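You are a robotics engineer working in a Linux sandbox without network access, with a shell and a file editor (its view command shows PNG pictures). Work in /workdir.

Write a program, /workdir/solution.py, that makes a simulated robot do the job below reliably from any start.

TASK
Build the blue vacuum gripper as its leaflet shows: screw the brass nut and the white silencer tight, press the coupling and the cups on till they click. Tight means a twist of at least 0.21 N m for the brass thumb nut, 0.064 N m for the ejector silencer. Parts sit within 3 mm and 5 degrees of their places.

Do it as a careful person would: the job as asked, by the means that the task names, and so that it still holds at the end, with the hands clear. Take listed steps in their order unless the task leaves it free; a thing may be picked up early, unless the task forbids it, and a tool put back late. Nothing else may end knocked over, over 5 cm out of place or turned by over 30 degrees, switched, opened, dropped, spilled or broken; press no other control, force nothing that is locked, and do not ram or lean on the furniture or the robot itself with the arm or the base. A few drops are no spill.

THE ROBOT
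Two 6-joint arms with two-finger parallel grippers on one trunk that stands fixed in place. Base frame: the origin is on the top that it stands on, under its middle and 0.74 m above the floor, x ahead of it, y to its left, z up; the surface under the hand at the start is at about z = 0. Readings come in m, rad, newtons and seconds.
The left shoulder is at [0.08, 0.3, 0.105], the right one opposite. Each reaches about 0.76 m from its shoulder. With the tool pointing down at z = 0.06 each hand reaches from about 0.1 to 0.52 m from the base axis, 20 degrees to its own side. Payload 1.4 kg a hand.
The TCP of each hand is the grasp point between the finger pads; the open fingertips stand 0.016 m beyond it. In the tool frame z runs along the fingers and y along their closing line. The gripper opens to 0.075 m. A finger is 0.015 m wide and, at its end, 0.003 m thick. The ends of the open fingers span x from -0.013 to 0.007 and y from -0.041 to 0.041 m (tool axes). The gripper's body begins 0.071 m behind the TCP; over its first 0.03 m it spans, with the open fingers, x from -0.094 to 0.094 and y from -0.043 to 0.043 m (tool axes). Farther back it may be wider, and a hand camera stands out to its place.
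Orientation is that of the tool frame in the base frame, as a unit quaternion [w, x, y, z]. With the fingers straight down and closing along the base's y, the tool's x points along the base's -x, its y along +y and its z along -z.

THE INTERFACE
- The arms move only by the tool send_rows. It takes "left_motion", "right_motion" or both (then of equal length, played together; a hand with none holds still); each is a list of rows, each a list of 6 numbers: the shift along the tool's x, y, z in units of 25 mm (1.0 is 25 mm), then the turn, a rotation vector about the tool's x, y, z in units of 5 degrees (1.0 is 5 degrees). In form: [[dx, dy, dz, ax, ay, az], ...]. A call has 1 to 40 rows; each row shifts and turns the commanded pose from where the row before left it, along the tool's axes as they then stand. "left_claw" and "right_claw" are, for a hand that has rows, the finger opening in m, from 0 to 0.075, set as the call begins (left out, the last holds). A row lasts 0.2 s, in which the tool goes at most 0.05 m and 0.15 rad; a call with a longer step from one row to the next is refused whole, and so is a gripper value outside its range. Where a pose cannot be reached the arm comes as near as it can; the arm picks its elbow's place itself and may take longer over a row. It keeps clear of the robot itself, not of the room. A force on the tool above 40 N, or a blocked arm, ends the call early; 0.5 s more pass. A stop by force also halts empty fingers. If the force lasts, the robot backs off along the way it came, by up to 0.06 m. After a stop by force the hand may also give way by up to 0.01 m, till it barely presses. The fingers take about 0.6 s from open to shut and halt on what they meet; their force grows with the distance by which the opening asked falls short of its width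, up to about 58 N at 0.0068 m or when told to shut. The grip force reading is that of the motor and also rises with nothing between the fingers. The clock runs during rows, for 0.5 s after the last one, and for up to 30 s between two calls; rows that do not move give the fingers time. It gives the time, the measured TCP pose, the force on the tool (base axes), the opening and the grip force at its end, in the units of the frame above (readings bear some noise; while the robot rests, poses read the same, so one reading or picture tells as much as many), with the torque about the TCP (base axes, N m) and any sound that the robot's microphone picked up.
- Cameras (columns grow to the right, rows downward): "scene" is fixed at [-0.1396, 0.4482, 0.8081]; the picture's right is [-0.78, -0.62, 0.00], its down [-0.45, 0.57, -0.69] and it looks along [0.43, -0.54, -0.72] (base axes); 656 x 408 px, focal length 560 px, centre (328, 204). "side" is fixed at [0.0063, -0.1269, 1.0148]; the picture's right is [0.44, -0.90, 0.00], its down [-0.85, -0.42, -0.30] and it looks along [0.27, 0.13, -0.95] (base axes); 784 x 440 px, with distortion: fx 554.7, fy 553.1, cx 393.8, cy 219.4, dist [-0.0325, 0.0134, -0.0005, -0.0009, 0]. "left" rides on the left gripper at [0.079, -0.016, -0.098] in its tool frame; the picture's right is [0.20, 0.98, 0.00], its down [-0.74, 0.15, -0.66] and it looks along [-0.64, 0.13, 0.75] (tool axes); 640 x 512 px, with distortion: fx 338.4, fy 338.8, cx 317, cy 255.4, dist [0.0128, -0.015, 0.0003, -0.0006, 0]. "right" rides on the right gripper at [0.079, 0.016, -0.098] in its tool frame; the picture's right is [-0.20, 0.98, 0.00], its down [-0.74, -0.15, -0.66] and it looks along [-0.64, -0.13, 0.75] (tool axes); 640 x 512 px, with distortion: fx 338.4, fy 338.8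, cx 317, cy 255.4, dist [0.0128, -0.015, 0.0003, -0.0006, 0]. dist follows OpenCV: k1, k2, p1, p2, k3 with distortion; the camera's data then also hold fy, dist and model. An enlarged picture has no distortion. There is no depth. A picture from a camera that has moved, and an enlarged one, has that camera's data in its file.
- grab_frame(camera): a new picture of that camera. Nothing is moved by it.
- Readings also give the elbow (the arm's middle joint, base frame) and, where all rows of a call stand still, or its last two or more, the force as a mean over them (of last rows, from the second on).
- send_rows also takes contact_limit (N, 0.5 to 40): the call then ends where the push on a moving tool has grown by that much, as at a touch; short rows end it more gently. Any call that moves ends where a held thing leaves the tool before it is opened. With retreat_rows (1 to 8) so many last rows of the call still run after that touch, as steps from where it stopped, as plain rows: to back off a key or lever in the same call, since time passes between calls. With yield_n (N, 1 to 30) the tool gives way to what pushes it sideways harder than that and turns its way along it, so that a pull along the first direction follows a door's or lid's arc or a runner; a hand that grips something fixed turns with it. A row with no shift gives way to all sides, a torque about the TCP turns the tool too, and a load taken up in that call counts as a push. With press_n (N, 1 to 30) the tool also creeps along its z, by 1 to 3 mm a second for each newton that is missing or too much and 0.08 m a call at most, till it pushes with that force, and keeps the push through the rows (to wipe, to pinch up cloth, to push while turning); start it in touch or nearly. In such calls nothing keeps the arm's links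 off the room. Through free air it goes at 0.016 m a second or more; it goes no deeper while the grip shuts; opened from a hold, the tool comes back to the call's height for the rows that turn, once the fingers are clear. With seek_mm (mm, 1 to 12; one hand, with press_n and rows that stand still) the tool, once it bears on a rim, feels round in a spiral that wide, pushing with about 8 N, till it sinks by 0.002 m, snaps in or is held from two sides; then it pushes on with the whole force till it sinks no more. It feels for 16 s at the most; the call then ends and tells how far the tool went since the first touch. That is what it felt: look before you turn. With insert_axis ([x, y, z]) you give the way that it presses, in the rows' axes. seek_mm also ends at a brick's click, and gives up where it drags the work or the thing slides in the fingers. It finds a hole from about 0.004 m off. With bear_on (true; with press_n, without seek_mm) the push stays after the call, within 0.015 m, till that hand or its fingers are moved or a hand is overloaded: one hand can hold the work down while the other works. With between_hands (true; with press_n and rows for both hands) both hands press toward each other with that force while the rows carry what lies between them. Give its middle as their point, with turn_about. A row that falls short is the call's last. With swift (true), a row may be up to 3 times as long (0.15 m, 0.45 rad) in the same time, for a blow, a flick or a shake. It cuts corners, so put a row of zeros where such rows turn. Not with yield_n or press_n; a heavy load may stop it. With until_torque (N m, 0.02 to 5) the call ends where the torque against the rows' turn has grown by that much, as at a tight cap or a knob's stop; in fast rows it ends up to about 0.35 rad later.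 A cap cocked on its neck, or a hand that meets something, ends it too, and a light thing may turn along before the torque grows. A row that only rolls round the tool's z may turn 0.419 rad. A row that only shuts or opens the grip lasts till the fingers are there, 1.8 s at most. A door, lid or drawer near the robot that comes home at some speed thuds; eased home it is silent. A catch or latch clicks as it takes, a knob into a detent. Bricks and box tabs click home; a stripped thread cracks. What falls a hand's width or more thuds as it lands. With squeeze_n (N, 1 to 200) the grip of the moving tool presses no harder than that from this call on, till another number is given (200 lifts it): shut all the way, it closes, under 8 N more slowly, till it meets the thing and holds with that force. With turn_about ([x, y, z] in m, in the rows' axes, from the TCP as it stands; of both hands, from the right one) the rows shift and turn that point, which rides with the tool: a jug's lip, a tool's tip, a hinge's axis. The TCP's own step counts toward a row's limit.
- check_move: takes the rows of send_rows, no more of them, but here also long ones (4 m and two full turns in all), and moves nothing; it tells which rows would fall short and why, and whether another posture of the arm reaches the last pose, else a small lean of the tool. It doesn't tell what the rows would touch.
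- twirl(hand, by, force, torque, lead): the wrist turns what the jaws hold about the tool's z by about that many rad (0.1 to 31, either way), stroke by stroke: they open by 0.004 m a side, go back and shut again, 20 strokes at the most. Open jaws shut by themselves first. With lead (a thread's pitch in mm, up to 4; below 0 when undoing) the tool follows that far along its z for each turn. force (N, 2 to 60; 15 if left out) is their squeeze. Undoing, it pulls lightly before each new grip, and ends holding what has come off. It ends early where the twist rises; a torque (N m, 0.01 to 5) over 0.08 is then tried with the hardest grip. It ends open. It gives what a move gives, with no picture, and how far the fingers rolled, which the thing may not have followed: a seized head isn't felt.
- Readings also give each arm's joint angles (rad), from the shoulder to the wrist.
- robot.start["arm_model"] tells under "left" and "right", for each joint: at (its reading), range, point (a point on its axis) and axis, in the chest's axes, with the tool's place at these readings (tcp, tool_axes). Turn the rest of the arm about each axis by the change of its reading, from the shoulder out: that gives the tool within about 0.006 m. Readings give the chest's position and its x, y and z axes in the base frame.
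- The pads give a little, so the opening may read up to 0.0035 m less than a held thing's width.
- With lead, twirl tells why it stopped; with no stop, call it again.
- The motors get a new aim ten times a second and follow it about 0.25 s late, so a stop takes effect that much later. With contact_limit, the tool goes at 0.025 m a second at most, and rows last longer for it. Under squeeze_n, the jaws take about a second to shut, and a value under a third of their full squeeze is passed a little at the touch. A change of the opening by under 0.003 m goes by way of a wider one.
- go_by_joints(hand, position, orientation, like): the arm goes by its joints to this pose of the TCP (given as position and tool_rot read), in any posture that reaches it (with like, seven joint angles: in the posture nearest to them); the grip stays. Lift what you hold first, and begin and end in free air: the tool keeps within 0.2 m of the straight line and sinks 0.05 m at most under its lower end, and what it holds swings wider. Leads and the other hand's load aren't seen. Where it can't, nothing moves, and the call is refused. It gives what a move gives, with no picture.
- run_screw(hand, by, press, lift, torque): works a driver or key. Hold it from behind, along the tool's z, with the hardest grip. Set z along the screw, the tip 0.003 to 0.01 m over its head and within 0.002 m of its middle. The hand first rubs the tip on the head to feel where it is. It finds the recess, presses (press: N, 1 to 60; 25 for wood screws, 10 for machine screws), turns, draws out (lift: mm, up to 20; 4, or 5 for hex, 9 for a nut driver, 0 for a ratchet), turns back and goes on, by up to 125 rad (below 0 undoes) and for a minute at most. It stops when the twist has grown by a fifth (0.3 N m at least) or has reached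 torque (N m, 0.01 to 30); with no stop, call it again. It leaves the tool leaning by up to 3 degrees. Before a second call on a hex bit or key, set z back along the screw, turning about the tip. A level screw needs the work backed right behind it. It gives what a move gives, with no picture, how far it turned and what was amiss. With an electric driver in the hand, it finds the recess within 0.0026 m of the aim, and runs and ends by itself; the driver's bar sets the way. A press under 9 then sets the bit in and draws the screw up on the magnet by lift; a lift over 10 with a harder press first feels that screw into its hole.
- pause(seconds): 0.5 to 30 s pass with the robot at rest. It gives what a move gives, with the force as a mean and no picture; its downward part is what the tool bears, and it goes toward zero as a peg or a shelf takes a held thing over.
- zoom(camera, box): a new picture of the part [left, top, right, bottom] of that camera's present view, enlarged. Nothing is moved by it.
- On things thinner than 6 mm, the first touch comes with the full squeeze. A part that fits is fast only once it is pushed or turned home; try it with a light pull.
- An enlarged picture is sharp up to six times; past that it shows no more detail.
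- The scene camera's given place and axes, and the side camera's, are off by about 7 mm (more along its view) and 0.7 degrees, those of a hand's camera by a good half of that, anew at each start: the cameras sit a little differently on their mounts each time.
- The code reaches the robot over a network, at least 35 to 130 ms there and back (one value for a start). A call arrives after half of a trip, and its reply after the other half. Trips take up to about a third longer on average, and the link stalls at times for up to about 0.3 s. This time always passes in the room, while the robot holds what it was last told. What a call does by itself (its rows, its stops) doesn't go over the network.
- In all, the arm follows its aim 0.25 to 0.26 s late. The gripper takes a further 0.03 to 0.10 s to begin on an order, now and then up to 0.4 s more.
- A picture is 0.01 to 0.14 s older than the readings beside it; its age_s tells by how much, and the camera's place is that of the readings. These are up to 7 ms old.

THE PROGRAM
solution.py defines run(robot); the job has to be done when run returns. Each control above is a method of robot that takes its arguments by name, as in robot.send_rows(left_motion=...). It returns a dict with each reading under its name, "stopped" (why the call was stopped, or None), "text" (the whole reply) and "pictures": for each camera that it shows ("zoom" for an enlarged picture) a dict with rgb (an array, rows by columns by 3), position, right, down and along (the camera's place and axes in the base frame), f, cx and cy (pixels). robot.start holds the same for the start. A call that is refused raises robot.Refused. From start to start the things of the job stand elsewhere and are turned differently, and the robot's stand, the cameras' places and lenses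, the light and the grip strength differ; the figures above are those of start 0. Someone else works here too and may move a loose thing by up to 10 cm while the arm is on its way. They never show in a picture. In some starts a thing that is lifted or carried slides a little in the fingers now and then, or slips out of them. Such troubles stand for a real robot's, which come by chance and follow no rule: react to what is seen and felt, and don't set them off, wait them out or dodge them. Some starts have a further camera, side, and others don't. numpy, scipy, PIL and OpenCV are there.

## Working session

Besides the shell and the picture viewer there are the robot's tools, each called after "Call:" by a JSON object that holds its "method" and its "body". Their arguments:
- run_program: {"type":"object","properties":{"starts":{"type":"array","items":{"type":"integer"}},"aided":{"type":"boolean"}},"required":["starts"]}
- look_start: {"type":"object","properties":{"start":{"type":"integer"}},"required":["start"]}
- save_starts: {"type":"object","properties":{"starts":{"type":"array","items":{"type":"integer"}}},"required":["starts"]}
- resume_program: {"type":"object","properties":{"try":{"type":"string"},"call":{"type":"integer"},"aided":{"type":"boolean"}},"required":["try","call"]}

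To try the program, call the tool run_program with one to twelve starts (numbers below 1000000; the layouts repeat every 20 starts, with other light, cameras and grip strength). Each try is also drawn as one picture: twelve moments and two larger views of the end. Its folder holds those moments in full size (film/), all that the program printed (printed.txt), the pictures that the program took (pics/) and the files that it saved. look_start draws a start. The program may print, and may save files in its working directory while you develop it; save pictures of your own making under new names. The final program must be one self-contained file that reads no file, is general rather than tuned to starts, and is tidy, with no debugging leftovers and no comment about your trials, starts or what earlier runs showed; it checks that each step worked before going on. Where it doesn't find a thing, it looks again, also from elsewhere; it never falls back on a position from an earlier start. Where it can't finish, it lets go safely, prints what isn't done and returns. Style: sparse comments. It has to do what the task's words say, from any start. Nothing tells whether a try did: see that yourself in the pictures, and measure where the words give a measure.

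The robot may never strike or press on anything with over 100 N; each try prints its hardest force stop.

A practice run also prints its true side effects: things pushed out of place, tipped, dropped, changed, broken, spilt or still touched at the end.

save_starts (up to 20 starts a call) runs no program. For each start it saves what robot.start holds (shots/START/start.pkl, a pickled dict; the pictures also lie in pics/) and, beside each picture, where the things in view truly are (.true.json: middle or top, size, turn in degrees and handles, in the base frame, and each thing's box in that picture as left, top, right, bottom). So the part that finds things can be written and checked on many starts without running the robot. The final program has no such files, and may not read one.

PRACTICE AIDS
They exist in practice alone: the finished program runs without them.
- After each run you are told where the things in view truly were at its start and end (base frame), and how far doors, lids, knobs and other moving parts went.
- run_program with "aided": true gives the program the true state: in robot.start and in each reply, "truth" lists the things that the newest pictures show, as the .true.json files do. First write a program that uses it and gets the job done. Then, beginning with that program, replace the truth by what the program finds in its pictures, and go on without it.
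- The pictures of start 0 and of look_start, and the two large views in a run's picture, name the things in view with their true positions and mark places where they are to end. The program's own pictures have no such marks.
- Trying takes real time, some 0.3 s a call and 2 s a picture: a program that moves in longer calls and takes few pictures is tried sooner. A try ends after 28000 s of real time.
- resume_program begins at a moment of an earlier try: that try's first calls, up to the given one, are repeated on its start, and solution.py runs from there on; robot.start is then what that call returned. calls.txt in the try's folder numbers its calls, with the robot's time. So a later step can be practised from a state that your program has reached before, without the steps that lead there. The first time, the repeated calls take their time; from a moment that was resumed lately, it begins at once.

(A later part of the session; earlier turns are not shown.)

```bash
cd /workdir; ls; ls dev runs | head -80; wc -l dev/*.py; grep -v '^  ' runs/017_start4/log.txt | grep -vE 'observe|\] body|seen-nom' | head -150
```

```text
dev
pics
runs
shots
solution.py
start0
tmp
dev:
an
build.py
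cam0.py
dbg.py
debug.py
e1.py
e2.py
e3.py
e4.py
fit0.py
kin0.py
p1_geom.py
p2_vision.py
p3_arm.py
p4_cell.py
p5_job.py
pick.py
sheet.py
x1.py

runs:
002_start0
003_start0
004_start0
004_start20
005_start0
006_start0
006_start1
006_start2
006_start4
007_start1
007_start2
007_start6
007_start7
007_start8
007_start9
008_start1
008_start2
008_start6
008_start7
008_start8
008_start9
009_start0
009_start3
010_start0
011_start0
011_start1
012_start0
012_start1
013_start0
014_start0
014_start1
015_start1
016_start1
016_start4
017_start1
017_start4
    12 dev/build.py
    19 dev/cam0.py
     8 dev/dbg.py
    66 dev/debug.py
    24 dev/e1.py
    29 dev/e2.py
    15 dev/e3.py
    45 dev/e4.py
    43 dev/fit0.py
    50 dev/kin0.py
   307 dev/p1_geom.py
   323 dev/p2_vision.py
   339 dev/p3_arm.py
   325 dev/p4_cell.py
   491 dev/p5_job.py
    12 dev/pick.py
    12 dev/sheet.py
    49 dev/x1.py
  2169 total
[8 #7] seat right [ 5.7 -5.6 -0.8 -4.8 -2.1  3. ] 0.91
[20 #15] calibrated right [ -0.3 -12.3   5.8   3.5 -29.1 -26.9  -0.   -0.   -0.8  -1.5  -2.4  -0.    5.5  -5.6  -0.9  -4.7  -0.8   3. ] [ 338.6 -156.8   44.4   -1.     4.6    9.6]
[32 #18] seat left [-0.7  0.5 -1.1 -3.7 -0.3  1.6] 0.932
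[49 #26] calibrated left [ -6.7   1.6  -5.    8.5  -5.5  87.3  -1.1  -1.3   0.1   4.9 -10.2   0.4  -0.8   0.4  -1.5  -3.9   2.8   1.2] [ 338.6 -156.8   44.4   -1.     4.6    9.6]
[72 #31] MARK stem
[72 #31] PLAN stem direct [479.2 -63.2  23.5]mm right 5.1 tilt 0 None
[79 #33] part stem [np.float64(0.84), np.float64(0.28)] 119 [478.9 -62.7  -1.2]mm [-0.2  0.5 -1.2 -2.6  2.5 -0. ]
[89 #37] in tool [ 1.21 -0.15  1.18  0.42  0.71  0.16]
[92 #40] held stem [np.float64(0.81)] 65 [ 1.6 -0.1 39.7]mm [-0.4 -0.1 -0.4 -0.3  2.8  0. ] axis [-4.6 -0.3]
[100 #44] held stem [np.float64(0.86)] 71 [ 1.6 -0.1 39.7]mm [-0.   0.  -0.1 -1.  -2.8  0. ] axis [-1.8 -1.2]
[100 #44] align stem [-0.3 -2.2 20.8  3.3 -7.3 -5. ]
[103 #46] held stem [np.float64(0.8)] 66 [ 1.6 -0.  39.6]mm [ 0.07  0.01 -0.08  0.12 -0.43 -0.  ] axis [-1.39 -1.12]
[103 #46] align stem [  0.5   0.7  19.5   6.6 -11.9   0.7]
[106 #47] peck stem [0. 0. 0.]mm miss [0.6 0.5 5.4]mm F [-1.1 -0.1  0.6] 
[108 #48] press 3 [ 0.6  0.2 -0.2]mm F [-0.8 -0.7  2.3] 
[112 #52] INSPECT stem [np.float64(0.86), np.float64(0.85), np.float64(0.85), np.float64(0.5)] 115 [ 0.1 -0.2 -1.  -0.7  4.4 -0. ]
[112 #52] MARK stem
[112 #52] PLAN stem direct [ 176.8 -221.1   23.5]mm right 3 tilt 0 None
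[116 #55] part stem [np.float64(0.86), np.float64(0.25)] 121 [ 180.  -217.8    0.1]mm [ 3.1  3.3  0.1  2.   4.5 -0. ]
[126 #59] in tool [ 1.1  0.4 -0.4  1.4  5.1 -0.2]
[129 #62] held stem [np.float64(0.87)] 66 [ 1.9  0.  38.2]mm [ 0.1  0.  -0.4 -4.1 -2.   0. ] axis [-5.1 -4.1]
[133 #65] held stem [np.float64(0.82)] 64 [ 2.  -0.  38.1]mm [ 0.1 -0.  -0.1  0.4 -2.1 -0. ] axis [-2.9 -3.7]
[133 #65] align stem [-1.2  0.5 19.   5.7 -2.4 -1.5]
[136 #67] held stem [np.float64(0.9)] 69 [ 2.  0. 38.]mm [-0.   0.  -0.1  0.1 -1.8  0. ] axis [-1.1 -3.6]
[136 #67] align stem [ 1.1 -0.1 16.4 -0.1 -4.8  5.4]
[139 #68] peck stem [0. 0. 0.]mm miss [0.  0.7 4.6]mm F [-1.2 -0.4  0.1] 
[141 #69] press 3 [ 0.4  0.2 -0.4]mm F [-1.1 -0.5  3.4] 
[144 #73] INSPECT stem [np.float64(0.88), np.float64(0.9), np.float64(0.86), np.float64(0.49)] 120 [ 0.08  0.09 -0.76 -0.32 -0.04  0.  ]
[144 #73] MARK stem
[144 #73] PLAN stem direct [265.6  86.9  23.5]mm right 3.4 tilt 0 None
[151 #76] part stem [np.float64(0.81), np.float64(0.22)] 115 [266.6  86.3   1.3]mm [ 1.  -0.6  1.3  5.   2.9 -0. ]
[156 #79] in tool [-0.4  0.3  0.1  3.2 -3.7  1.4]
[159 #82] held stem [np.float64(0.88)] 57 [-1.4 -0.1 38. ]mm [-0.9 -0.1 -0.6  1.9 -1.7  0. ] axis [5.4 1.9]
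[168 #86] held stem [np.float64(0.86)] 57 [-1.4 -0.  37.9]mm [ 0.   0.  -0.1  1.1 -4.4  0. ] axis [9.8 2.9]
[168 #86] align stem [-0.6 -1.5 17.2 -1.6  1.4 -3.2]
[171 #88] held stem [np.float64(0.79)] 52 [-1.3 -0.  37.8]mm [ 0.02  0.02 -0.04  0.66  0.29  0.  ] axis [9.5 3.6]
[171 #88] align stem [-0.6 -0.3 17.1  2.9 -3.4  3.9]
[174 #89] peck stem [0. 0. 0.]mm miss [0.2 0.8 5.3]mm F [1.2 0.2 0.2] 
[176 #90] press 3 [0.5 1.4 0.9]mm F [-0.2 -0.5  0.8] 
[180 #94] INSPECT stem [np.float64(0.76), np.float64(0.69), np.float64(0.75), np.float64(0.37)] 102 [ 0.3  0.2 -0.1 -5.1 -6.5  0. ]
[180 #94] MARK stem
[180 #94] PLAN stem direct [459.8 124.1  23.5]mm left 6.3 tilt 30 None
[190 #98] part stem [np.float64(0.79), np.float64(0.15)] 123 [462.3 122.    0.5]mm [ 2.5 -2.1  0.5  0.1  5.  -0. ]
[199 #101] in tool [ 0.5 -0.2 -0.7  0.7  2.9 -2.6]
[202 #104] held stem [np.float64(0.71)] 76 [16.5  0.  33.9]mm [ 0.3  0.  -0.3 -1.1 -2.8  0.2] axis [-500.1   -1.1]
[209 #108] held stem [np.float64(0.81)] 87 [16.4 -0.1 33.9]mm [-0.1 -0.1 -0.1  1.1 -5.5 -0.2] axis [-495.3    0. ]
[209 #108] align stem [  0.7  -4.   25.6 -10.9 -13.5  -2.6]
[212 #110] held stem [np.float64(0.75)] 80 [16.4 -0.2 33.8]mm [ 0.  -0.  -0.   1.1  5.9 -0.2] axis [-500.4    1.1]
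[212 #110] align stem [-0.5  0.4  9.1 16.6  5.6  0.1]
[216 #111] peck stem [0. 0. 0.]mm miss [0.3 1.6 0.1]mm F [-400.  100. -100.]mm 
[217 #112] press 3 [ 0.   0.9 -1.2]mm F [ 2.1 -3.6  3.6] 
[220 #114] TROUBLE the left arm cannot reach the place
[220 #114] MARK stem
[353 #157] TROUBLE the stem was not found
[353 #157] MARK stem
[476 #196] TROUBLE the stem was not found
[476 #196] MARK stem
[605 #234] TROUBLE the stem was not found
[605 #234] MARK stem
[762 #277] TROUBLE the stem was not found
[762 #277] MARK stem
[913 #318] TROUBLE the stem was not found
[913 #318] MARK stem
[1051 #356] TROUBLE the stem was not found
[1051 #356] MARK stem
[1208 #396] TROUBLE the stem was not found
[1208 #396] MARK stem
[1287 #413] PLAN stem direct [ 21.9 164.2   7.8]mm left 16.9 tilt 30 None
[1297 #416] part stem [np.float64(0.03), np.float64(0.04)] 4 [  2.7 164.2  11.4]mm [ 3.2 -5.9 -0.2  0.   0.1 -4.6]
[1297 #417] TROUBLE the stem is not where it was seen
[1304 #419] cpu 497
```

```bash
cd /workdir; cat dev/p1_geom.py dev/p2_vision.py
```

```text
"""Builds the four-cup vacuum gripper: stems, clamp plate, nut, silencer, coupling, cups."""
from dataclasses import dataclass, replace

import cv2
import numpy as np
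from scipy.spatial import ConvexHull
from scipy.spatial.transform import Rotation

MM = 1e-3
DEG = np.pi / 180
UP = np.array([0.0, 0.0, 1.0])
SIDEWAYS = np.array([0.0, 1.0, 0.0])


class Trouble(Exception):
    """A step did not work and may be tried again."""


# ---------------------------------------------------------------- frames (most take stacks too)

SKEW = np.cross(np.eye(3), np.eye(3)[:, None]).reshape(3, 9)


def norm(vector):
    return np.sqrt(np.square(vector).sum(-1))


def unit(vector):
    return vector / np.maximum(norm(vector), 1e-12)[..., None]


def skew(vector):
    return (vector @ SKEW).reshape(np.shape(vector)[:-1] + (3, 3))


def cross(a, b):
    return (skew(a) @ np.asarray(b)[..., None])[..., 0]


def rot(vector):
    angle = np.maximum(norm(vector), 1e-9)[..., None, None]
    k = skew(vector) / angle
    return np.eye(3) + np.sin(angle) * k + (1 - np.cos(angle)) * k @ k


def rotvec(turn):
    sine = turn.reshape(turn.shape[:-2] + (9,)) @ SKEW.T / 2
    size = np.maximum(norm(sine), 1e-12)
    return sine * (np.arctan2(size, (np.trace(turn, axis1=-2, axis2=-1) - 1) / 2) / size)[..., None]


def squared(axes):
    """The turn nearest to three rounded axes."""
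    u, _, v = np.linalg.svd(np.array(axes).T)
    return u @ v


def swing(a, b):
    """The shortest turn that takes direction a to direction b."""
    axis = cross(a, b)
    return rot(unit(axis) * np.arctan2(norm(axis), np.dot(a, b)))


def frame(position=(0, 0, 0), turn=np.eye(3)):
    pose = np.zeros(np.broadcast_shapes(np.shape(position)[:-1], turn.shape[:-2]) + (4, 4))
    pose[..., :3, :3], pose[..., :3, 3], pose[..., 3, 3] = turn, position, 1
    return pose


def spun(angle, axis=UP):
    return frame(turn=rot(np.multiply.outer(angle, axis)))


def inverse(pose):
    turn = pose[..., :3, :3].swapaxes(-1, -2)
    return frame(-(turn @ pose[..., :3, 3:])[..., 0], turn)


def apply(pose, points):
    points = np.asarray(points, float)
    origin = pose[..., None, :3, 3] if pose.ndim > 2 and points.ndim > 1 else pose[..., :3, 3]
    return points @ pose[..., :3, :3].swapaxes(-1, -2) + origin


def nudged(pose, step):
    """The pose shifted by step[:3] and turned about its origin by step[3:], in base axes."""
    return frame(pose[..., :3, 3] + step[..., :3], rot(step[..., 3:]) @ pose[..., :3, :3])


def shifted(pose, shift):
    return frame(pose[..., :3, 3] + shift, pose[..., :3, :3])


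def difference(pose, origin):
    turn = pose[..., :3, :3] @ origin[..., :3, :3].swapaxes(-1, -2)
    return np.concatenate([pose[..., :3, 3] - origin[..., :3, 3], rotvec(turn)], -1)


def steps(start, goal, count):
    way = difference(goal, start)
    return list(nudged(start, np.linspace(way / count, way, count)))


def lean(pose):
    return np.arccos(np.clip(pose[..., 2, 2], -1, 1))


def attitude(pose):
    """0 for upright, 1 for lying, 2 for upside down."""
    return np.digitize(lean(pose), [40 * DEG, 140 * DEG])


def heading(pose):
    return np.arctan2(pose[..., 1, 0], pose[..., 0, 0])


def flat_distance(a, b):
    return norm(a[..., :2, 3] - b[..., :2, 3])


def hand_pose(position, yaw, tilt=0.0):
    """Fingers down, the camera looking along yaw; a positive tilt points the fingers that way too."""
    return frame(position) @ spun(yaw) @ spun(np.pi - tilt, SIDEWAYS)


def grid(*ranges):
    return [values.ravel() for values in np.meshgrid(*ranges, indexing='ij')]


# ---------------------------------------------------------------- shapes

def line_edge(a, b, spacing=3 * MM):
    """An edge is rows of point and tangent."""
    count = max(2, int(norm(b - a) / spacing))
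    share = (np.arange(count)[:, None] + 0.5) / count
    return np.c_[a + share * (b - a), np.tile(unit(b - a), (count, 1))]


def circle_edge(centre, radius, count=0):
    count = count or int(np.clip(radius / MM * 4, 12, 48))
    a = np.arange(count) * 2 * np.pi / count
    return np.c_[centre + radius * np.c_[np.cos(a), np.sin(a), 0 * a], -np.sin(a), np.cos(a), 0 * a]


class Block:
    """A convex solid."""

    def __init__(self, corners, edges=None, colour=None):
        self.corners = np.array(corners, float)
        self.planes = np.unique(ConvexHull(self.corners).equations.round(9), axis=0)
        self.centre = self.corners.mean(0)
        self.reach = norm(self.corners - self.centre).max()
        self.height = self.corners[:, 2].max()
        self.lines = edges
        self.pieces = [(self.corners, colour)]

    def gap(self, points):
        return (points @ self.planes[:, :3].T + self.planes[:, 3]).max(-1)

    def contains(self, points):
        return self.gap(points) < -0.2 * MM

    def edges(self, eye):
        return self.lines

    def rests(self):
        return spun(np.arange(0, 180, 10) * DEG)


def box(x, y, z, holes=(), colour=None):
    """A box from ranges in mm, with the outline of its top and of the holes (x, y, radius) in it."""
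    ring = np.array([(x[0], y[0], z[1]), (x[1], y[0], z[1]), (x[1], y[1], z[1]), (x[0], y[1], z[1])]) * MM
    edges = [line_edge(ring[i - 1], ring[i]) for i in range(4)]
    edges += [circle_edge(np.array([a, b, z[1]]) * MM, r * MM) for a, b, r in holes]
    return Block(np.r_[ring, ring - UP * (z[1] - z[0]) * MM], np.vstack(edges), colour)


class Lathe:
    """A solid of revolution: its profile is (radius, height) in mm, from the foot up."""

    def __init__(self, profile, rims=(), marks=(), colours=((np.inf, None),)):
        self.radii, self.heights = np.array(profile, float).T * MM
        self.radius, self.height = self.radii.max(), self.heights[-1]
        self.centre = UP * self.height / 2
        self.reach = np.hypot(self.radius, self.height / 2)
        rings = [(self.radii[i], self.heights[i]) for i in rims] + [(r * MM, z * MM) for r, z in marks]
        self.rings = [circle_edge(UP * z, r) for r, z in rings]
        self.steps = np.flatnonzero(np.diff(self.heights) > 0)
        self.pieces = []
        for i in self.steps:
            ends = [circle_edge(UP * self.heights[k], self.radii[k], 20)[:, :3] for k in (i, i + 1)]
            colour = next(name for top, name in colours if self.heights[i] < top * MM - 1e-6)
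            self.pieces.append((np.vstack(ends), colour))
        self.corners = np.vstack([points for points, _ in self.pieces])

    def gap(self, points):
        i, z = self.steps, points[..., 2:]
        out = norm(points[..., :2])[..., None] - np.maximum(self.radii[i], self.radii[i + 1])
        over = np.maximum(self.heights[i] - z, z - self.heights[i + 1])
        return (np.hypot(np.maximum(out, 0), np.maximum(over, 0)) + np.minimum(np.maximum(out, over), 0)).min(-1)

    def contains(self, points):
        z = points[..., 2]
        inside = norm(points[..., :2]) < np.interp(z, self.heights, self.radii) - 0.1 * MM
        return inside & (z > self.heights[0] + 0.1 * MM) & (z < self.height - 0.1 * MM)

    def edges(self, eye):
        found = list(self.rings)
        for i in np.flatnonzero(np.diff(self.heights) > 1.9 * MM):
            (r0, r1), (z0, z1) = self.radii[i:i + 2], self.heights[i:i + 2]
            cosine = (r0 + (r1 - r0) / (z1 - z0) * (eye[2] - z0)) / max(np.hypot(*eye[:2]), 1e-6)
            if abs(cosine) < 0.95:
                for angle in np.arctan2(eye[1], eye[0]) + np.arccos(cosine) * np.array([1, -1]):
                    out = np.array([np.cos(angle), np.sin(angle), 0])
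                    found.append(line_edge(out * r0 + UP * z0, out * r1 + UP * z1, MM))
        return np.vstack(found)

    def rests(self):
        """The poses in which it can lie with its middle over the origin, the upright one first."""
        section = np.r_[np.c_[self.radii, self.heights], np.c_[-self.radii, self.heights]] - self.centre[1:]
        hull, poses = ConvexHull(section), []
        for ends, (out, along, offset) in sorted(zip(hull.simplices, hull.equations), key=lambda side: side[1][1]):
            span = section[ends] @ [-along, out]
            if out > -1e-6 and span.min() < 0 < span.max() and np.ptp(span) > 7 * MM:
                pose = frame(-offset * UP) @ spun(np.arctan2(out, -along), SIDEWAYS) @ frame(-self.centre)
                poses += list(spun(np.arange(0, 360, 15 if out > 0.1 else 360) * DEG) @ pose)
        return np.array(poses)


class Balls:
    def __init__(self, centres, radii):
        self.centres, self.radii = centres, radii
        self.centre = centres.mean(0)
        self.reach = (norm(centres - self.centre) + radii).max()
        shell = unit(np.array(grid(*[(-1, 0, 1)] * 3)).T)
        self.pieces = [(centre + 1.05 * radius * shell, None) for centre, radius in zip(centres, radii)]

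    def gap(self, points):
        return (norm(points[..., None, :] - self.centres) - self.radii).min(-1)


@dataclass(eq=False)
class Thing:
    name: str
    shape: object
    pose: np.ndarray
    score: float = 0.0

    @property
    def middle(self):
        return apply(self.pose, self.shape.centre)

    @property
    def top(self):
        return apply(self.pose, self.shape.corners)[:, 2].max()

    def at(self, pose):
        return Thing(self.name, self.shape, pose, self.score)


def clearance(points, radii, things, floor=0.0, most=30 * MM):
    """For each set of balls, the least gap to the things or to a floor."""
    gaps = np.minimum(points[..., 2] - radii - floor, most)
    for thing in things:
        near = norm(points - thing.middle) < thing.shape.reach + radii + most
        if near.any():
            gap = thing.shape.gap(apply(inverse(thing.pose), points[near])) - np.broadcast_to(radii, near.shape)[near]
            gaps[near] = np.minimum(gaps[near], gap)
    return gaps.min(-1)


SOCKETS = [(x, y) for x in (17, -17) for y in (45, -45)]
PORT_Y = 86
BODY_TOP = 44 * MM

SHAPES = {
    'stem': Lathe([(4, 0), (5, 1), (5, 12), (9, 12), (9, 17), (6, 17), (6, 35.5), (4.8, 39), (3.5, 39), (3.5, 46),
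                   (2.5, 47)], rims=(1, 3, 4, 7), marks=[(1.5, 47)], colours=[(99, 'brass')]),
    'plate': box((-28, 28), (-58, 58), (0, 9), [(x, y, 6.5) for x, y in SOCKETS] + [(0, 0, 4.5)], 'pale'),
    'nut': Lathe([(8, 0), (8, 4.5), (14.4, 4.5), (14.4, 15)], rims=(0, 2, 3), marks=[(4.5, 15), (4.5, 0)],
                 colours=[(99, 'brass')]),
    'coupling': Lathe([(8.1, 0), (8.45, 0.4), (8.45, 19.3), (6, 19.3), (6, 20.3), (7.5, 20.3), (7.5, 23.3), (7, 23.9)],
                      rims=(1, 2, 5, 6), marks=[(2.95, 23.9), (4.25, 0)], colours=[(20, 'dark'), (99, 'blue')]),
    'silencer': Lathe([(9, 0), (9, 9.5), (8.6, 9.5), (8.6, 27), (7.1, 29)], rims=(0, 2, 3, 4),
                      colours=[(9.5, 'dark'), (99, 'pale')]),
    'cup': Lathe([(9, 0), (9, 10), (12.5, 14), (12.5, 15), (9, 19), (13, 23), (13, 24)], rims=(0, 2, 5, 6),
                 colours=[(99, 'orange')]),
    'rack': box((-40, 40), (-40, 40), (0, 18), colour='pale'),
}
RESTS = {name: shape.rests() for name, shape in SHAPES.items()}

# The body and what stands around it, in the frame of the middle of the body's top.
BODY = [
    Thing('body', box((-33, 33), (-100, 100), (-18, 0), [(x, y, 5.4) for x, y in SOCKETS]), frame()),
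    Thing('stud', Lathe([(3.9, 0), (3.9, 23.5), (3, 25)], rims=(2,)), frame()),
    Thing('nipple', Lathe([(9, 0), (9, 1.5), (8, 3), (4, 3), (4, 11.5), (2.7, 13)], marks=[(1.9, 13)]),
          frame([0, PORT_Y * MM, 0])),
    Thing('port', Lathe([(9, 0), (9, 1.5), (8, 3), (3.9, 3), (3.9, 9), (3, 11)], rims=(5,)),
          frame([0, -PORT_Y * MM, 0])),
]
STAND = [Thing('stand', box(*ranges), frame())
         for ranges in (((-51, 51), (-70, 70), (-44, -33)), ((-28, 28), (-28, 28), (-33, -18)))]
NEIGHBOURS = [Thing('neighbour', box(*ranges), frame())
              for ranges in (((-250, 190), (345, 900), (-44, 10)), ((-500, -30), (-900, -372), (-44, 35)))]
LEAFLETS = [(176, -233, 187), (-38, -870, -425), (180, 420, 860)]  # foot and ends; each may stand to one side
TAPES = np.array([-323, 311]) * MM
POLE = Thing('pole', Lathe([(50, 0), (50, 40), (42, 40), (42, 85), (24, 85), (24, 900)]), frame())


# ---------------------------------------------------------------- seeing

class View:
    """A picture with the pose of its camera."""

    def __init__(self, picture, pose=None):
        axes = [picture['right'], picture['down'], picture['along']]
        self.pose = frame(picture['position'], squared(axes)) if pose is None else pose
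        self.focal = np.array([picture['f'], picture.get('fy', picture['f'])])
        self.centre = np.array([picture['cx'], picture['cy']])
        self.dist = np.array(picture.get('dist', np.zeros(5)))
        self.size = np.array(picture['rgb'].shape[1::-1])
        smooth = cv2.GaussianBlur(picture['rgb'].astype(np.float32), (0, 0), 0.7)
        red, green, blue = np.moveaxis(np.log(smooth + 8), -1, 0)
        self.tones = np.dstack([(red + green + blue) / 3, red - green, blue - green])
        self.signal = np.sqrt(smooth + 8)

    @property
    def eye(self):
        return self.pose[:3, 3]

    def bend(self, n):
        k1, k2, p1, p2, k3 = self.dist
        x, y = n[..., 0], n[..., 1]
        r = np.minimum(x * x + y * y, 2.0)
        gain = 1 + r * (k1 + r * (k2 + r * k3))
        return np.stack([x * gain + 2 * p1 * x * y + p2 * (r + 2 * x * x),
                         y * gain + 2 * p2 * x * y + p1 * (r + 2 * y * y)], -1)

    def depth(self, points):
        return (points - self.eye) @ self.pose[:3, 2]

    def pixel(self, points):
        local = (points - self.eye) @ self.pose[:3, :3]
        return self.bend(np.clip(local[..., :2] / np.maximum(local[..., 2:], 5 * MM), -9, 9)) * self.focal + self.centre

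    def ray(self, pixels):
        target = (np.asarray(pixels, float) - self.centre) / self.focal
        n = target
        for _ in range(4):
            n = n + target - self.bend(n)
        return np.concatenate([n, np.ones_like(n[..., :1])], -1) @ self.pose[:3, :3].T

    def on_level(self, pixels, height):
        ray = self.ray(pixels)
        return self.eye + ray * (height - self.eye[2]) / np.minimum(ray[..., 2:], -1e-3)

    def shows(self, pixels, border=3):
        return ((pixels > border) & (pixels < self.size - 1 - border)).all(-1)

    def lookup(self, mask, points, border=3):
        """Which of the points fall on the mask."""
        pixels = self.pixel(points)
        u, v = np.moveaxis(np.clip(pixels, 0, self.size - 1).astype(int), -1, 0)
        return self.shows(pixels, border) & (self.depth(points) > 0.05) & mask[v, u]

    def scale(self, point):
        """Pixels to the metre at that point."""
        return self.focal[0] / max(self.depth(point), 0.02)

    def colours(self):
        light, red, blue = np.moveaxis(cv2.GaussianBlur(self.tones, (0, 0), 0.6), -1, 0)
        mat = (red < -0.22) & (red > -0.65) & (blue < 0.05) & (blue > -0.35)
        level = 4.6
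        if (mat & (light > 4)).mean() > 0.05:
            level, mat_red, mat_blue = np.median(self.tones[mat & (light > 4)], axis=0)
            red, blue = red - mat_red - 0.38, blue - mat_blue - 0.13
        warm = red + 0.5 * blue
        dark = light < level - 0.8
        return {'brass': (blue < -0.42) & (warm < 0),
                'orange': (red > 0.3) & (warm >= 0),
                'blue': (blue > 0.17) & (red < -0.4),
                'pale': (np.abs(red + 0.03) < 0.17) & (np.abs(blue) < 0.2) & (light > level - 0.6),
                'dark': dark,
                'mat': (np.abs(red + 0.38) < 0.15) & (np.abs(blue + 0.13) < 0.17) & ~dark}

    def draw(self, canvas, points, value=1, corner=(0, 0)):
        if len(points):
            hull = cv2.convexHull(((self.pixel(points) - corner) * 8).round().astype(np.int32))
            cv2.fillConvexPoly(canvas, hull, value, shift=3)

    def cover(self, things, margin=0):
        canvas = np.zeros(self.size[::-1], np.uint8)
        for thing in things:
            for points, _ in thing.shape.pieces:
                self.draw(canvas, in_front(self, apply(thing.pose, points)))
        return cv2.dilate(canvas, np.ones((2 * margin + 1,) * 2, np.uint8)) > 0


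def in_front(view, points, near=0.02):
    """The corners of a convex solid, cut off where it reaches behind the camera."""
    depth = view.depth(points) - near
    front, back = points[depth > 0], points[depth <= 0]
    share = (depth[depth > 0][:, None] / (depth[depth > 0][:, None] - depth[depth <= 0]))[..., None]
    return np.r_[front, (front[:, None] + share * (back - front[:, None])).reshape(-1, 3)]


def sample(image, pixels):
    pixels = pixels.astype(np.float32)
    return cv2.remap(image, pixels[..., 0], pixels[..., 1], cv2.INTER_LINEAR, borderMode=cv2.BORDER_REPLICATE)


def hidden(points, eye, things, margin=0.0):
    """Which points lie behind one of the things, seen from the eye."""
    covered = np.zeros(len(points), bool)
    way = unit(eye - points)
    for thing in things:
        along = ((thing.middle - points) * way).sum(1)
        miss = norm(points + along[:, None] * way - thing.middle)
        reach = thing.shape.reach + margin
        near = np.flatnonzero(~covered & (miss < reach) & (along > -reach))
        if len(near):
            first = np.maximum(along[near] - reach, 0.4 * MM + 2 * margin)
            last = np.minimum(along[near] + reach, norm(eye - points[near]))
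            steps = first[:, None] + (last - first)[:, None] * np.linspace(0, 1, 60)
            local = apply(inverse(thing.pose), points[near, None] + steps[..., None] * way[near, None])
            inside = thing.shape.gap(local) < margin if margin else thing.shape.contains(local)
            covered[near] = inside.any(1)
    return covered


def outline(view, things, others):
    """The visible edges of the things: points, their pixels and the normals in the picture."""
    points, ahead = [], []
    for thing in things:
        edges = thing.shape.edges(apply(inverse(thing.pose), view.eye))
        points.append(apply(thing.pose, edges[:, :3]))
        ahead.append(apply(thing.pose, edges[:, :3] + 0.1 * MM * edges[:, 3:]))
    points, ahead = np.vstack(points), np.vstack(ahead)
    pixels = view.pixel(points)
    keep = view.shows(pixels) & (view.depth(points) > 0.03)
    keep[keep] = ~hidden(points[keep], view.eye, things)
    keep[keep] = ~hidden(points[keep], view.eye, others, 0.8 * MM)
    tangents = unit(view.pixel(ahead[keep]) - pixels[keep])
    return points[keep], pixels[keep], tangents[:, ::-1] * [-1, 1]


def best_shift(view, pixels, normals, reach):
    """The shift in the picture, up to reach pixels, that lays an outline on the most edges, and its worth."""
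    step = max(1.0, reach / 14)
    signal = cv2.GaussianBlur(view.signal, (0, 0), 0.6 * step)
    grid = np.arange(-reach, reach + 0.1, step)
    shifts = np.stack(np.meshgrid(grid, grid), -1).reshape(-1, 2)
    spots = pixels + shifts[:, None]
    change = norm(sample(signal, spots + normals * step) - sample(signal, spots - normals * step))
    score = (change / (change + 1.0)).mean(1) * (1 - 0.1 * (shifts ** 2).sum(1) / reach ** 2)
    return shifts[np.argmax(score)], score.max()


def find_edges(view, pixels, normals, reach):
    """For each point, the offset along its normal of the likeliest edge, and that edge's strength."""
    offsets = np.arange(-int(reach) - 2, int(reach) + 2.1, 0.5)
    spots = pixels[:, None] + normals[:, None] * offsets[:, None]
    side = normals[:, None, ::-1] * [-1, 1]
    profile = sum(sample(view.signal, spots + k * side) for k in (-1.5, 0, 1.5)) / 3
    change = norm(profile[:, 4:] - profile[:, :-4])
    left, mid, right = change[:, :-2], change[:, 1:-1], change[:, 2:]
    offsets = offsets[3:-3]
    worth = np.sqrt(mid) * ((mid >= left) & (mid > right)) * np.exp(-0.7 * (offsets / reach) ** 2)
    k = np.argmax(worth, axis=1)
    a, b, c = (values[np.arange(len(k)), k] for values in (left, mid, right))
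    between = np.clip(0.25 * (a - c) / np.minimum(a - 2 * b + c, -1e-6), -0.25, 0.25)
    return offsets[k] + between, b * (worth.max(1) > 0)


@dataclass
class Fit:
    pose: np.ndarray
    support: float
    count: int
    information: np.ndarray


def fit_pose(views, things, others=(), search=4 * MM, spread=(4 * MM, 4 * DEG), first=1.5 * MM):
    """Lays the edges of rigidly joined things on the pictures and gives the pose of the first."""
    start = pose = things[0].pose
    origin = inverse(start)
    prior = np.diag(1 / np.repeat(spread, 3) ** 2) if len(spread) == 2 else np.diag(1 / np.square(spread))

    def outlines():
        return [(view, *outline(view, placed(things, pose @ origin), others)) for view in views]

    view, points, pixels, normals = outlines()[0]
    if search and len(points) > 8:
        middle = points.mean(0)
        shift = best_shift(view, pixels, normals, search * view.scale(middle))[0] / view.scale(middle)
        start = pose = shifted(pose, view.pose[:3, :2] @ shift)
    support, count, information = 0.0, 0, np.zeros((6, 6))
    for reach in first * np.array([1, 0.6, 0.35, 0.2, 0.2]):
        matches = []
        for view, points, pixels, normals in outlines():
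            if len(points):
                span = max(reach * view.scale(points.mean(0)), 1.5)
                offsets, strength = find_edges(view, pixels, normals, span)
                matches.append((view, apply(inverse(pose), points), pixels + normals * offsets[:, None], normals,
                                np.clip(strength / 0.4 - 0.4, 0, 1), np.full(len(points), max(span / 3, 0.5))))
        if sum(len(match[1]) for match in matches) < 12:
            return Fit(pose, 0.0, 0, information)
        trust, width = (np.concatenate([match[k] for match in matches]) for k in (4, 5))

        def errors(at):
            return np.concatenate([((v.pixel(apply(at, local)) - seen) * n).sum(1) for v, local, seen, n, *_ in matches])

        slope = (np.array([errors(at) for at in nudged(pose, np.eye(6) * 1e-6)]) - errors(pose)).T / 1e-6
        for _ in range(4):
            error = errors(pose)
            weight = trust / (1 + (error / width) ** 2) ** 2 / (3 * width) ** 2
            information = slope.T @ (weight[:, None] * slope)
            pull = slope.T @ (weight * error) + prior @ difference(pose, start)
            pose = nudged(pose, -np.linalg.solve(information + prior, pull))
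        good = (trust > 0.3) & (np.abs(errors(pose)) < 1.5 * width)
        support, count = good.mean(), int(good.sum())
    return Fit(pose, support, count, information)


def search_pose(view, things, others):
    """As fit_pose, from a guess that may be centimetres and some degrees off."""
    start = things[0].pose
    points, _, normals = outline(view, things, others)
    if len(points) < 30:
        return Fit(start, 0.0, 0, np.zeros((6, 6)))
    scale, guesses = view.scale(points.mean(0)), []
    for yaw, nearer in zip(*grid(np.arange(-9, 10, 3) * DEG, [-14 * MM, 0, 14 * MM])):
        pose = nudged(start, np.r_[unit(view.eye - points.mean(0)) * nearer, UP * yaw])
        shift, worth = best_shift(view, view.pixel(apply(pose @ inverse(start), points[::2])), normals[::2], 28 * MM * scale)
        guesses.append((worth, shifted(pose, view.pose[:3, :2] @ shift / scale)))
    fits = []
    for _, pose in sorted(guesses, key=lambda guess: -guess[0])[:8]:
        for first in (7 * MM, 3 * MM):
            fit = fit_pose([view], placed(things, pose @ inverse(start)), others, 0, (10 * MM, 4 * DEG), first)
            pose = fit.pose
        fits.append(fit)
        if fit.support > 0.7:
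            break
    return max(fits, key=lambda fit: fit.support)


def edge_worth(view, signal, thing, others, step):
    """How strongly a blurred picture changes across the thing's outline."""
    _, pixels, normals = outline(view, [thing], others)
    if len(pixels) < 12:
        return 0.0
    change = norm(np.subtract(*sample(signal, np.array([pixels + normals * step, pixels - normals * step]))))
    return (change / (change + 1.0)).mean()


def placed(things, pose):
    return [thing.at(pose @ thing.pose) for thing in things]


def silhouette(view, thing, corner, size):
    """For each of the thing's colours, where it shows in a window of the picture."""
    canvas = np.zeros(size[::-1], np.uint8)
    pieces = [(apply(thing.pose, points), colour) for points, colour in thing.shape.pieces]
    names = sorted({colour for _, colour in pieces})
    for points, colour in sorted(pieces, key=lambda piece: -norm(piece[0].mean(0) - view.eye)):
        view.draw(canvas, points, names.index(colour) + 1, corner)
    return {name: canvas == k + 1 for k, name in enumerate(names)}


def match(view, colours, free, thing, middle, extent):
    """Slides a resting part over a blob of colour; gives how well it explains it, and where."""
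    level = thing.middle[2]
    thing = thing.at(shifted(thing.pose, view.on_level(middle, level) - thing.middle))
    pixels = view.pixel(apply(thing.pose, thing.shape.corners))
    corner, size = np.floor(pixels.min(0)).astype(int) - 1, np.ceil(np.ptp(pixels, axis=0)).astype(int) + 3
    if size.max() > 500:
        return -np.inf, thing
    slide = np.maximum(np.abs(extent - size) // 2, size // 4) + 3
    window = np.stack(np.meshgrid(*[np.arange(c - s, c + n + s) for c, n, s in zip(corner, size, slide)]), -1)
    inside = view.shows(window, 0)
    x, y = np.moveaxis(np.clip(window, 0, view.size - 1), -1, 0)
    gain = 0
    for colour, mask in silhouette(view, thing, corner, size).items():
        worth = np.where(colours[colour][y, x], 1, np.where(colours['mat'][y, x], -1, -0.2)) * (inside & free[y, x])
        gain = gain + cv2.matchTemplate(worth.astype(np.float32), mask.astype(np.float32), cv2.TM_CCORR)
    _, best, _, at = cv2.minMaxLoc(gain)
    thing.pose = shifted(thing.pose, view.on_level(view.pixel(thing.middle) + at - slide, level) - thing.middle)
    return best * (1.12 if lean(thing.pose) < 0.1 else 1), thing


KINDS = {'pale': ('plate', 'rack', 'silencer'), 'orange': ('cup',), 'brass': ('stem', 'nut'),
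         'blue': ('coupling',), 'dark': ('coupling',)}


def spot(view, colours, free, ground):
    """The parts that stand out from the ground, as far as the free pixels of a picture show them."""
    found, free = [], free.copy()
    for colour, names in KINDS.items():
        left = (cv2.morphologyEx(colours[colour].astype(np.uint8), cv2.MORPH_OPEN, np.ones((3, 3))) > 0) & ground
        for _ in range(12):
            count, labels, stats, centres = cv2.connectedComponentsWithStats((left & free).astype(np.uint8))
            areas = [stats[k, 4] / view.scale(view.on_level(centres[k], 0.015)) ** 2 * (stats[k, 4] > 20)
                     for k in range(1, count)]
            if max(areas, default=0) < (8 * MM) ** 2:
                break
            blob = labels == np.argmax(areas) + 1
            pixels = np.argwhere(blob)[:, ::-1]
            extent = np.ptp(pixels, axis=0)
            tries = [match(view, colours, free, Thing(name, SHAPES[name], rest), pixels.mean(0), extent)
                     for name in names for rest in RESTS[name]]
            tries = [match(view, colours, free, thing, view.pixel(thing.middle), extent)
                     for _, thing in sorted(tries, key=lambda result: -result[0])[:8]]
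            thing = max(tries, key=lambda result: result[0])[1]
            shown = silhouette(view, thing, (0, 0), view.size)
            whole = np.any(list(shown.values()), axis=0)
            grown = cv2.dilate(whole.astype(np.uint8), np.ones((7, 7))) > 0
            right, area = np.array([((mask & free & colours[name]).sum(), (mask & free).sum())
                                    for name, mask in shown.items()]).T
            visible = (whole & free).sum() / max(whole.sum(), 1)
            in_frame = view.shows(view.pixel(apply(thing.pose, thing.shape.corners)), 0).mean()
            fill = right.sum() / max(area.sum(), 1) * (right >= 0.25 * area).all()
            spill = (colours[colour] & ground & grown & ~whole).sum() / max((grown & ~whole).sum(), 1)
            note('blob', colour, thing.name, round(lean(thing.pose) / DEG), thing.middle, np.array([fill, spill, visible, in_frame]), level=2)  #D
            if fill > 0.55 and spill < 0.45 and visible * in_frame > 0.6:
                thing.score = fill * (visible * in_frame) ** 2 * view.scale(thing.middle) * MM
                found.append(thing)
                free &= ~grown
            if thing not in found or not (blob & whole).any():
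                left &= ~blob
    return found
```

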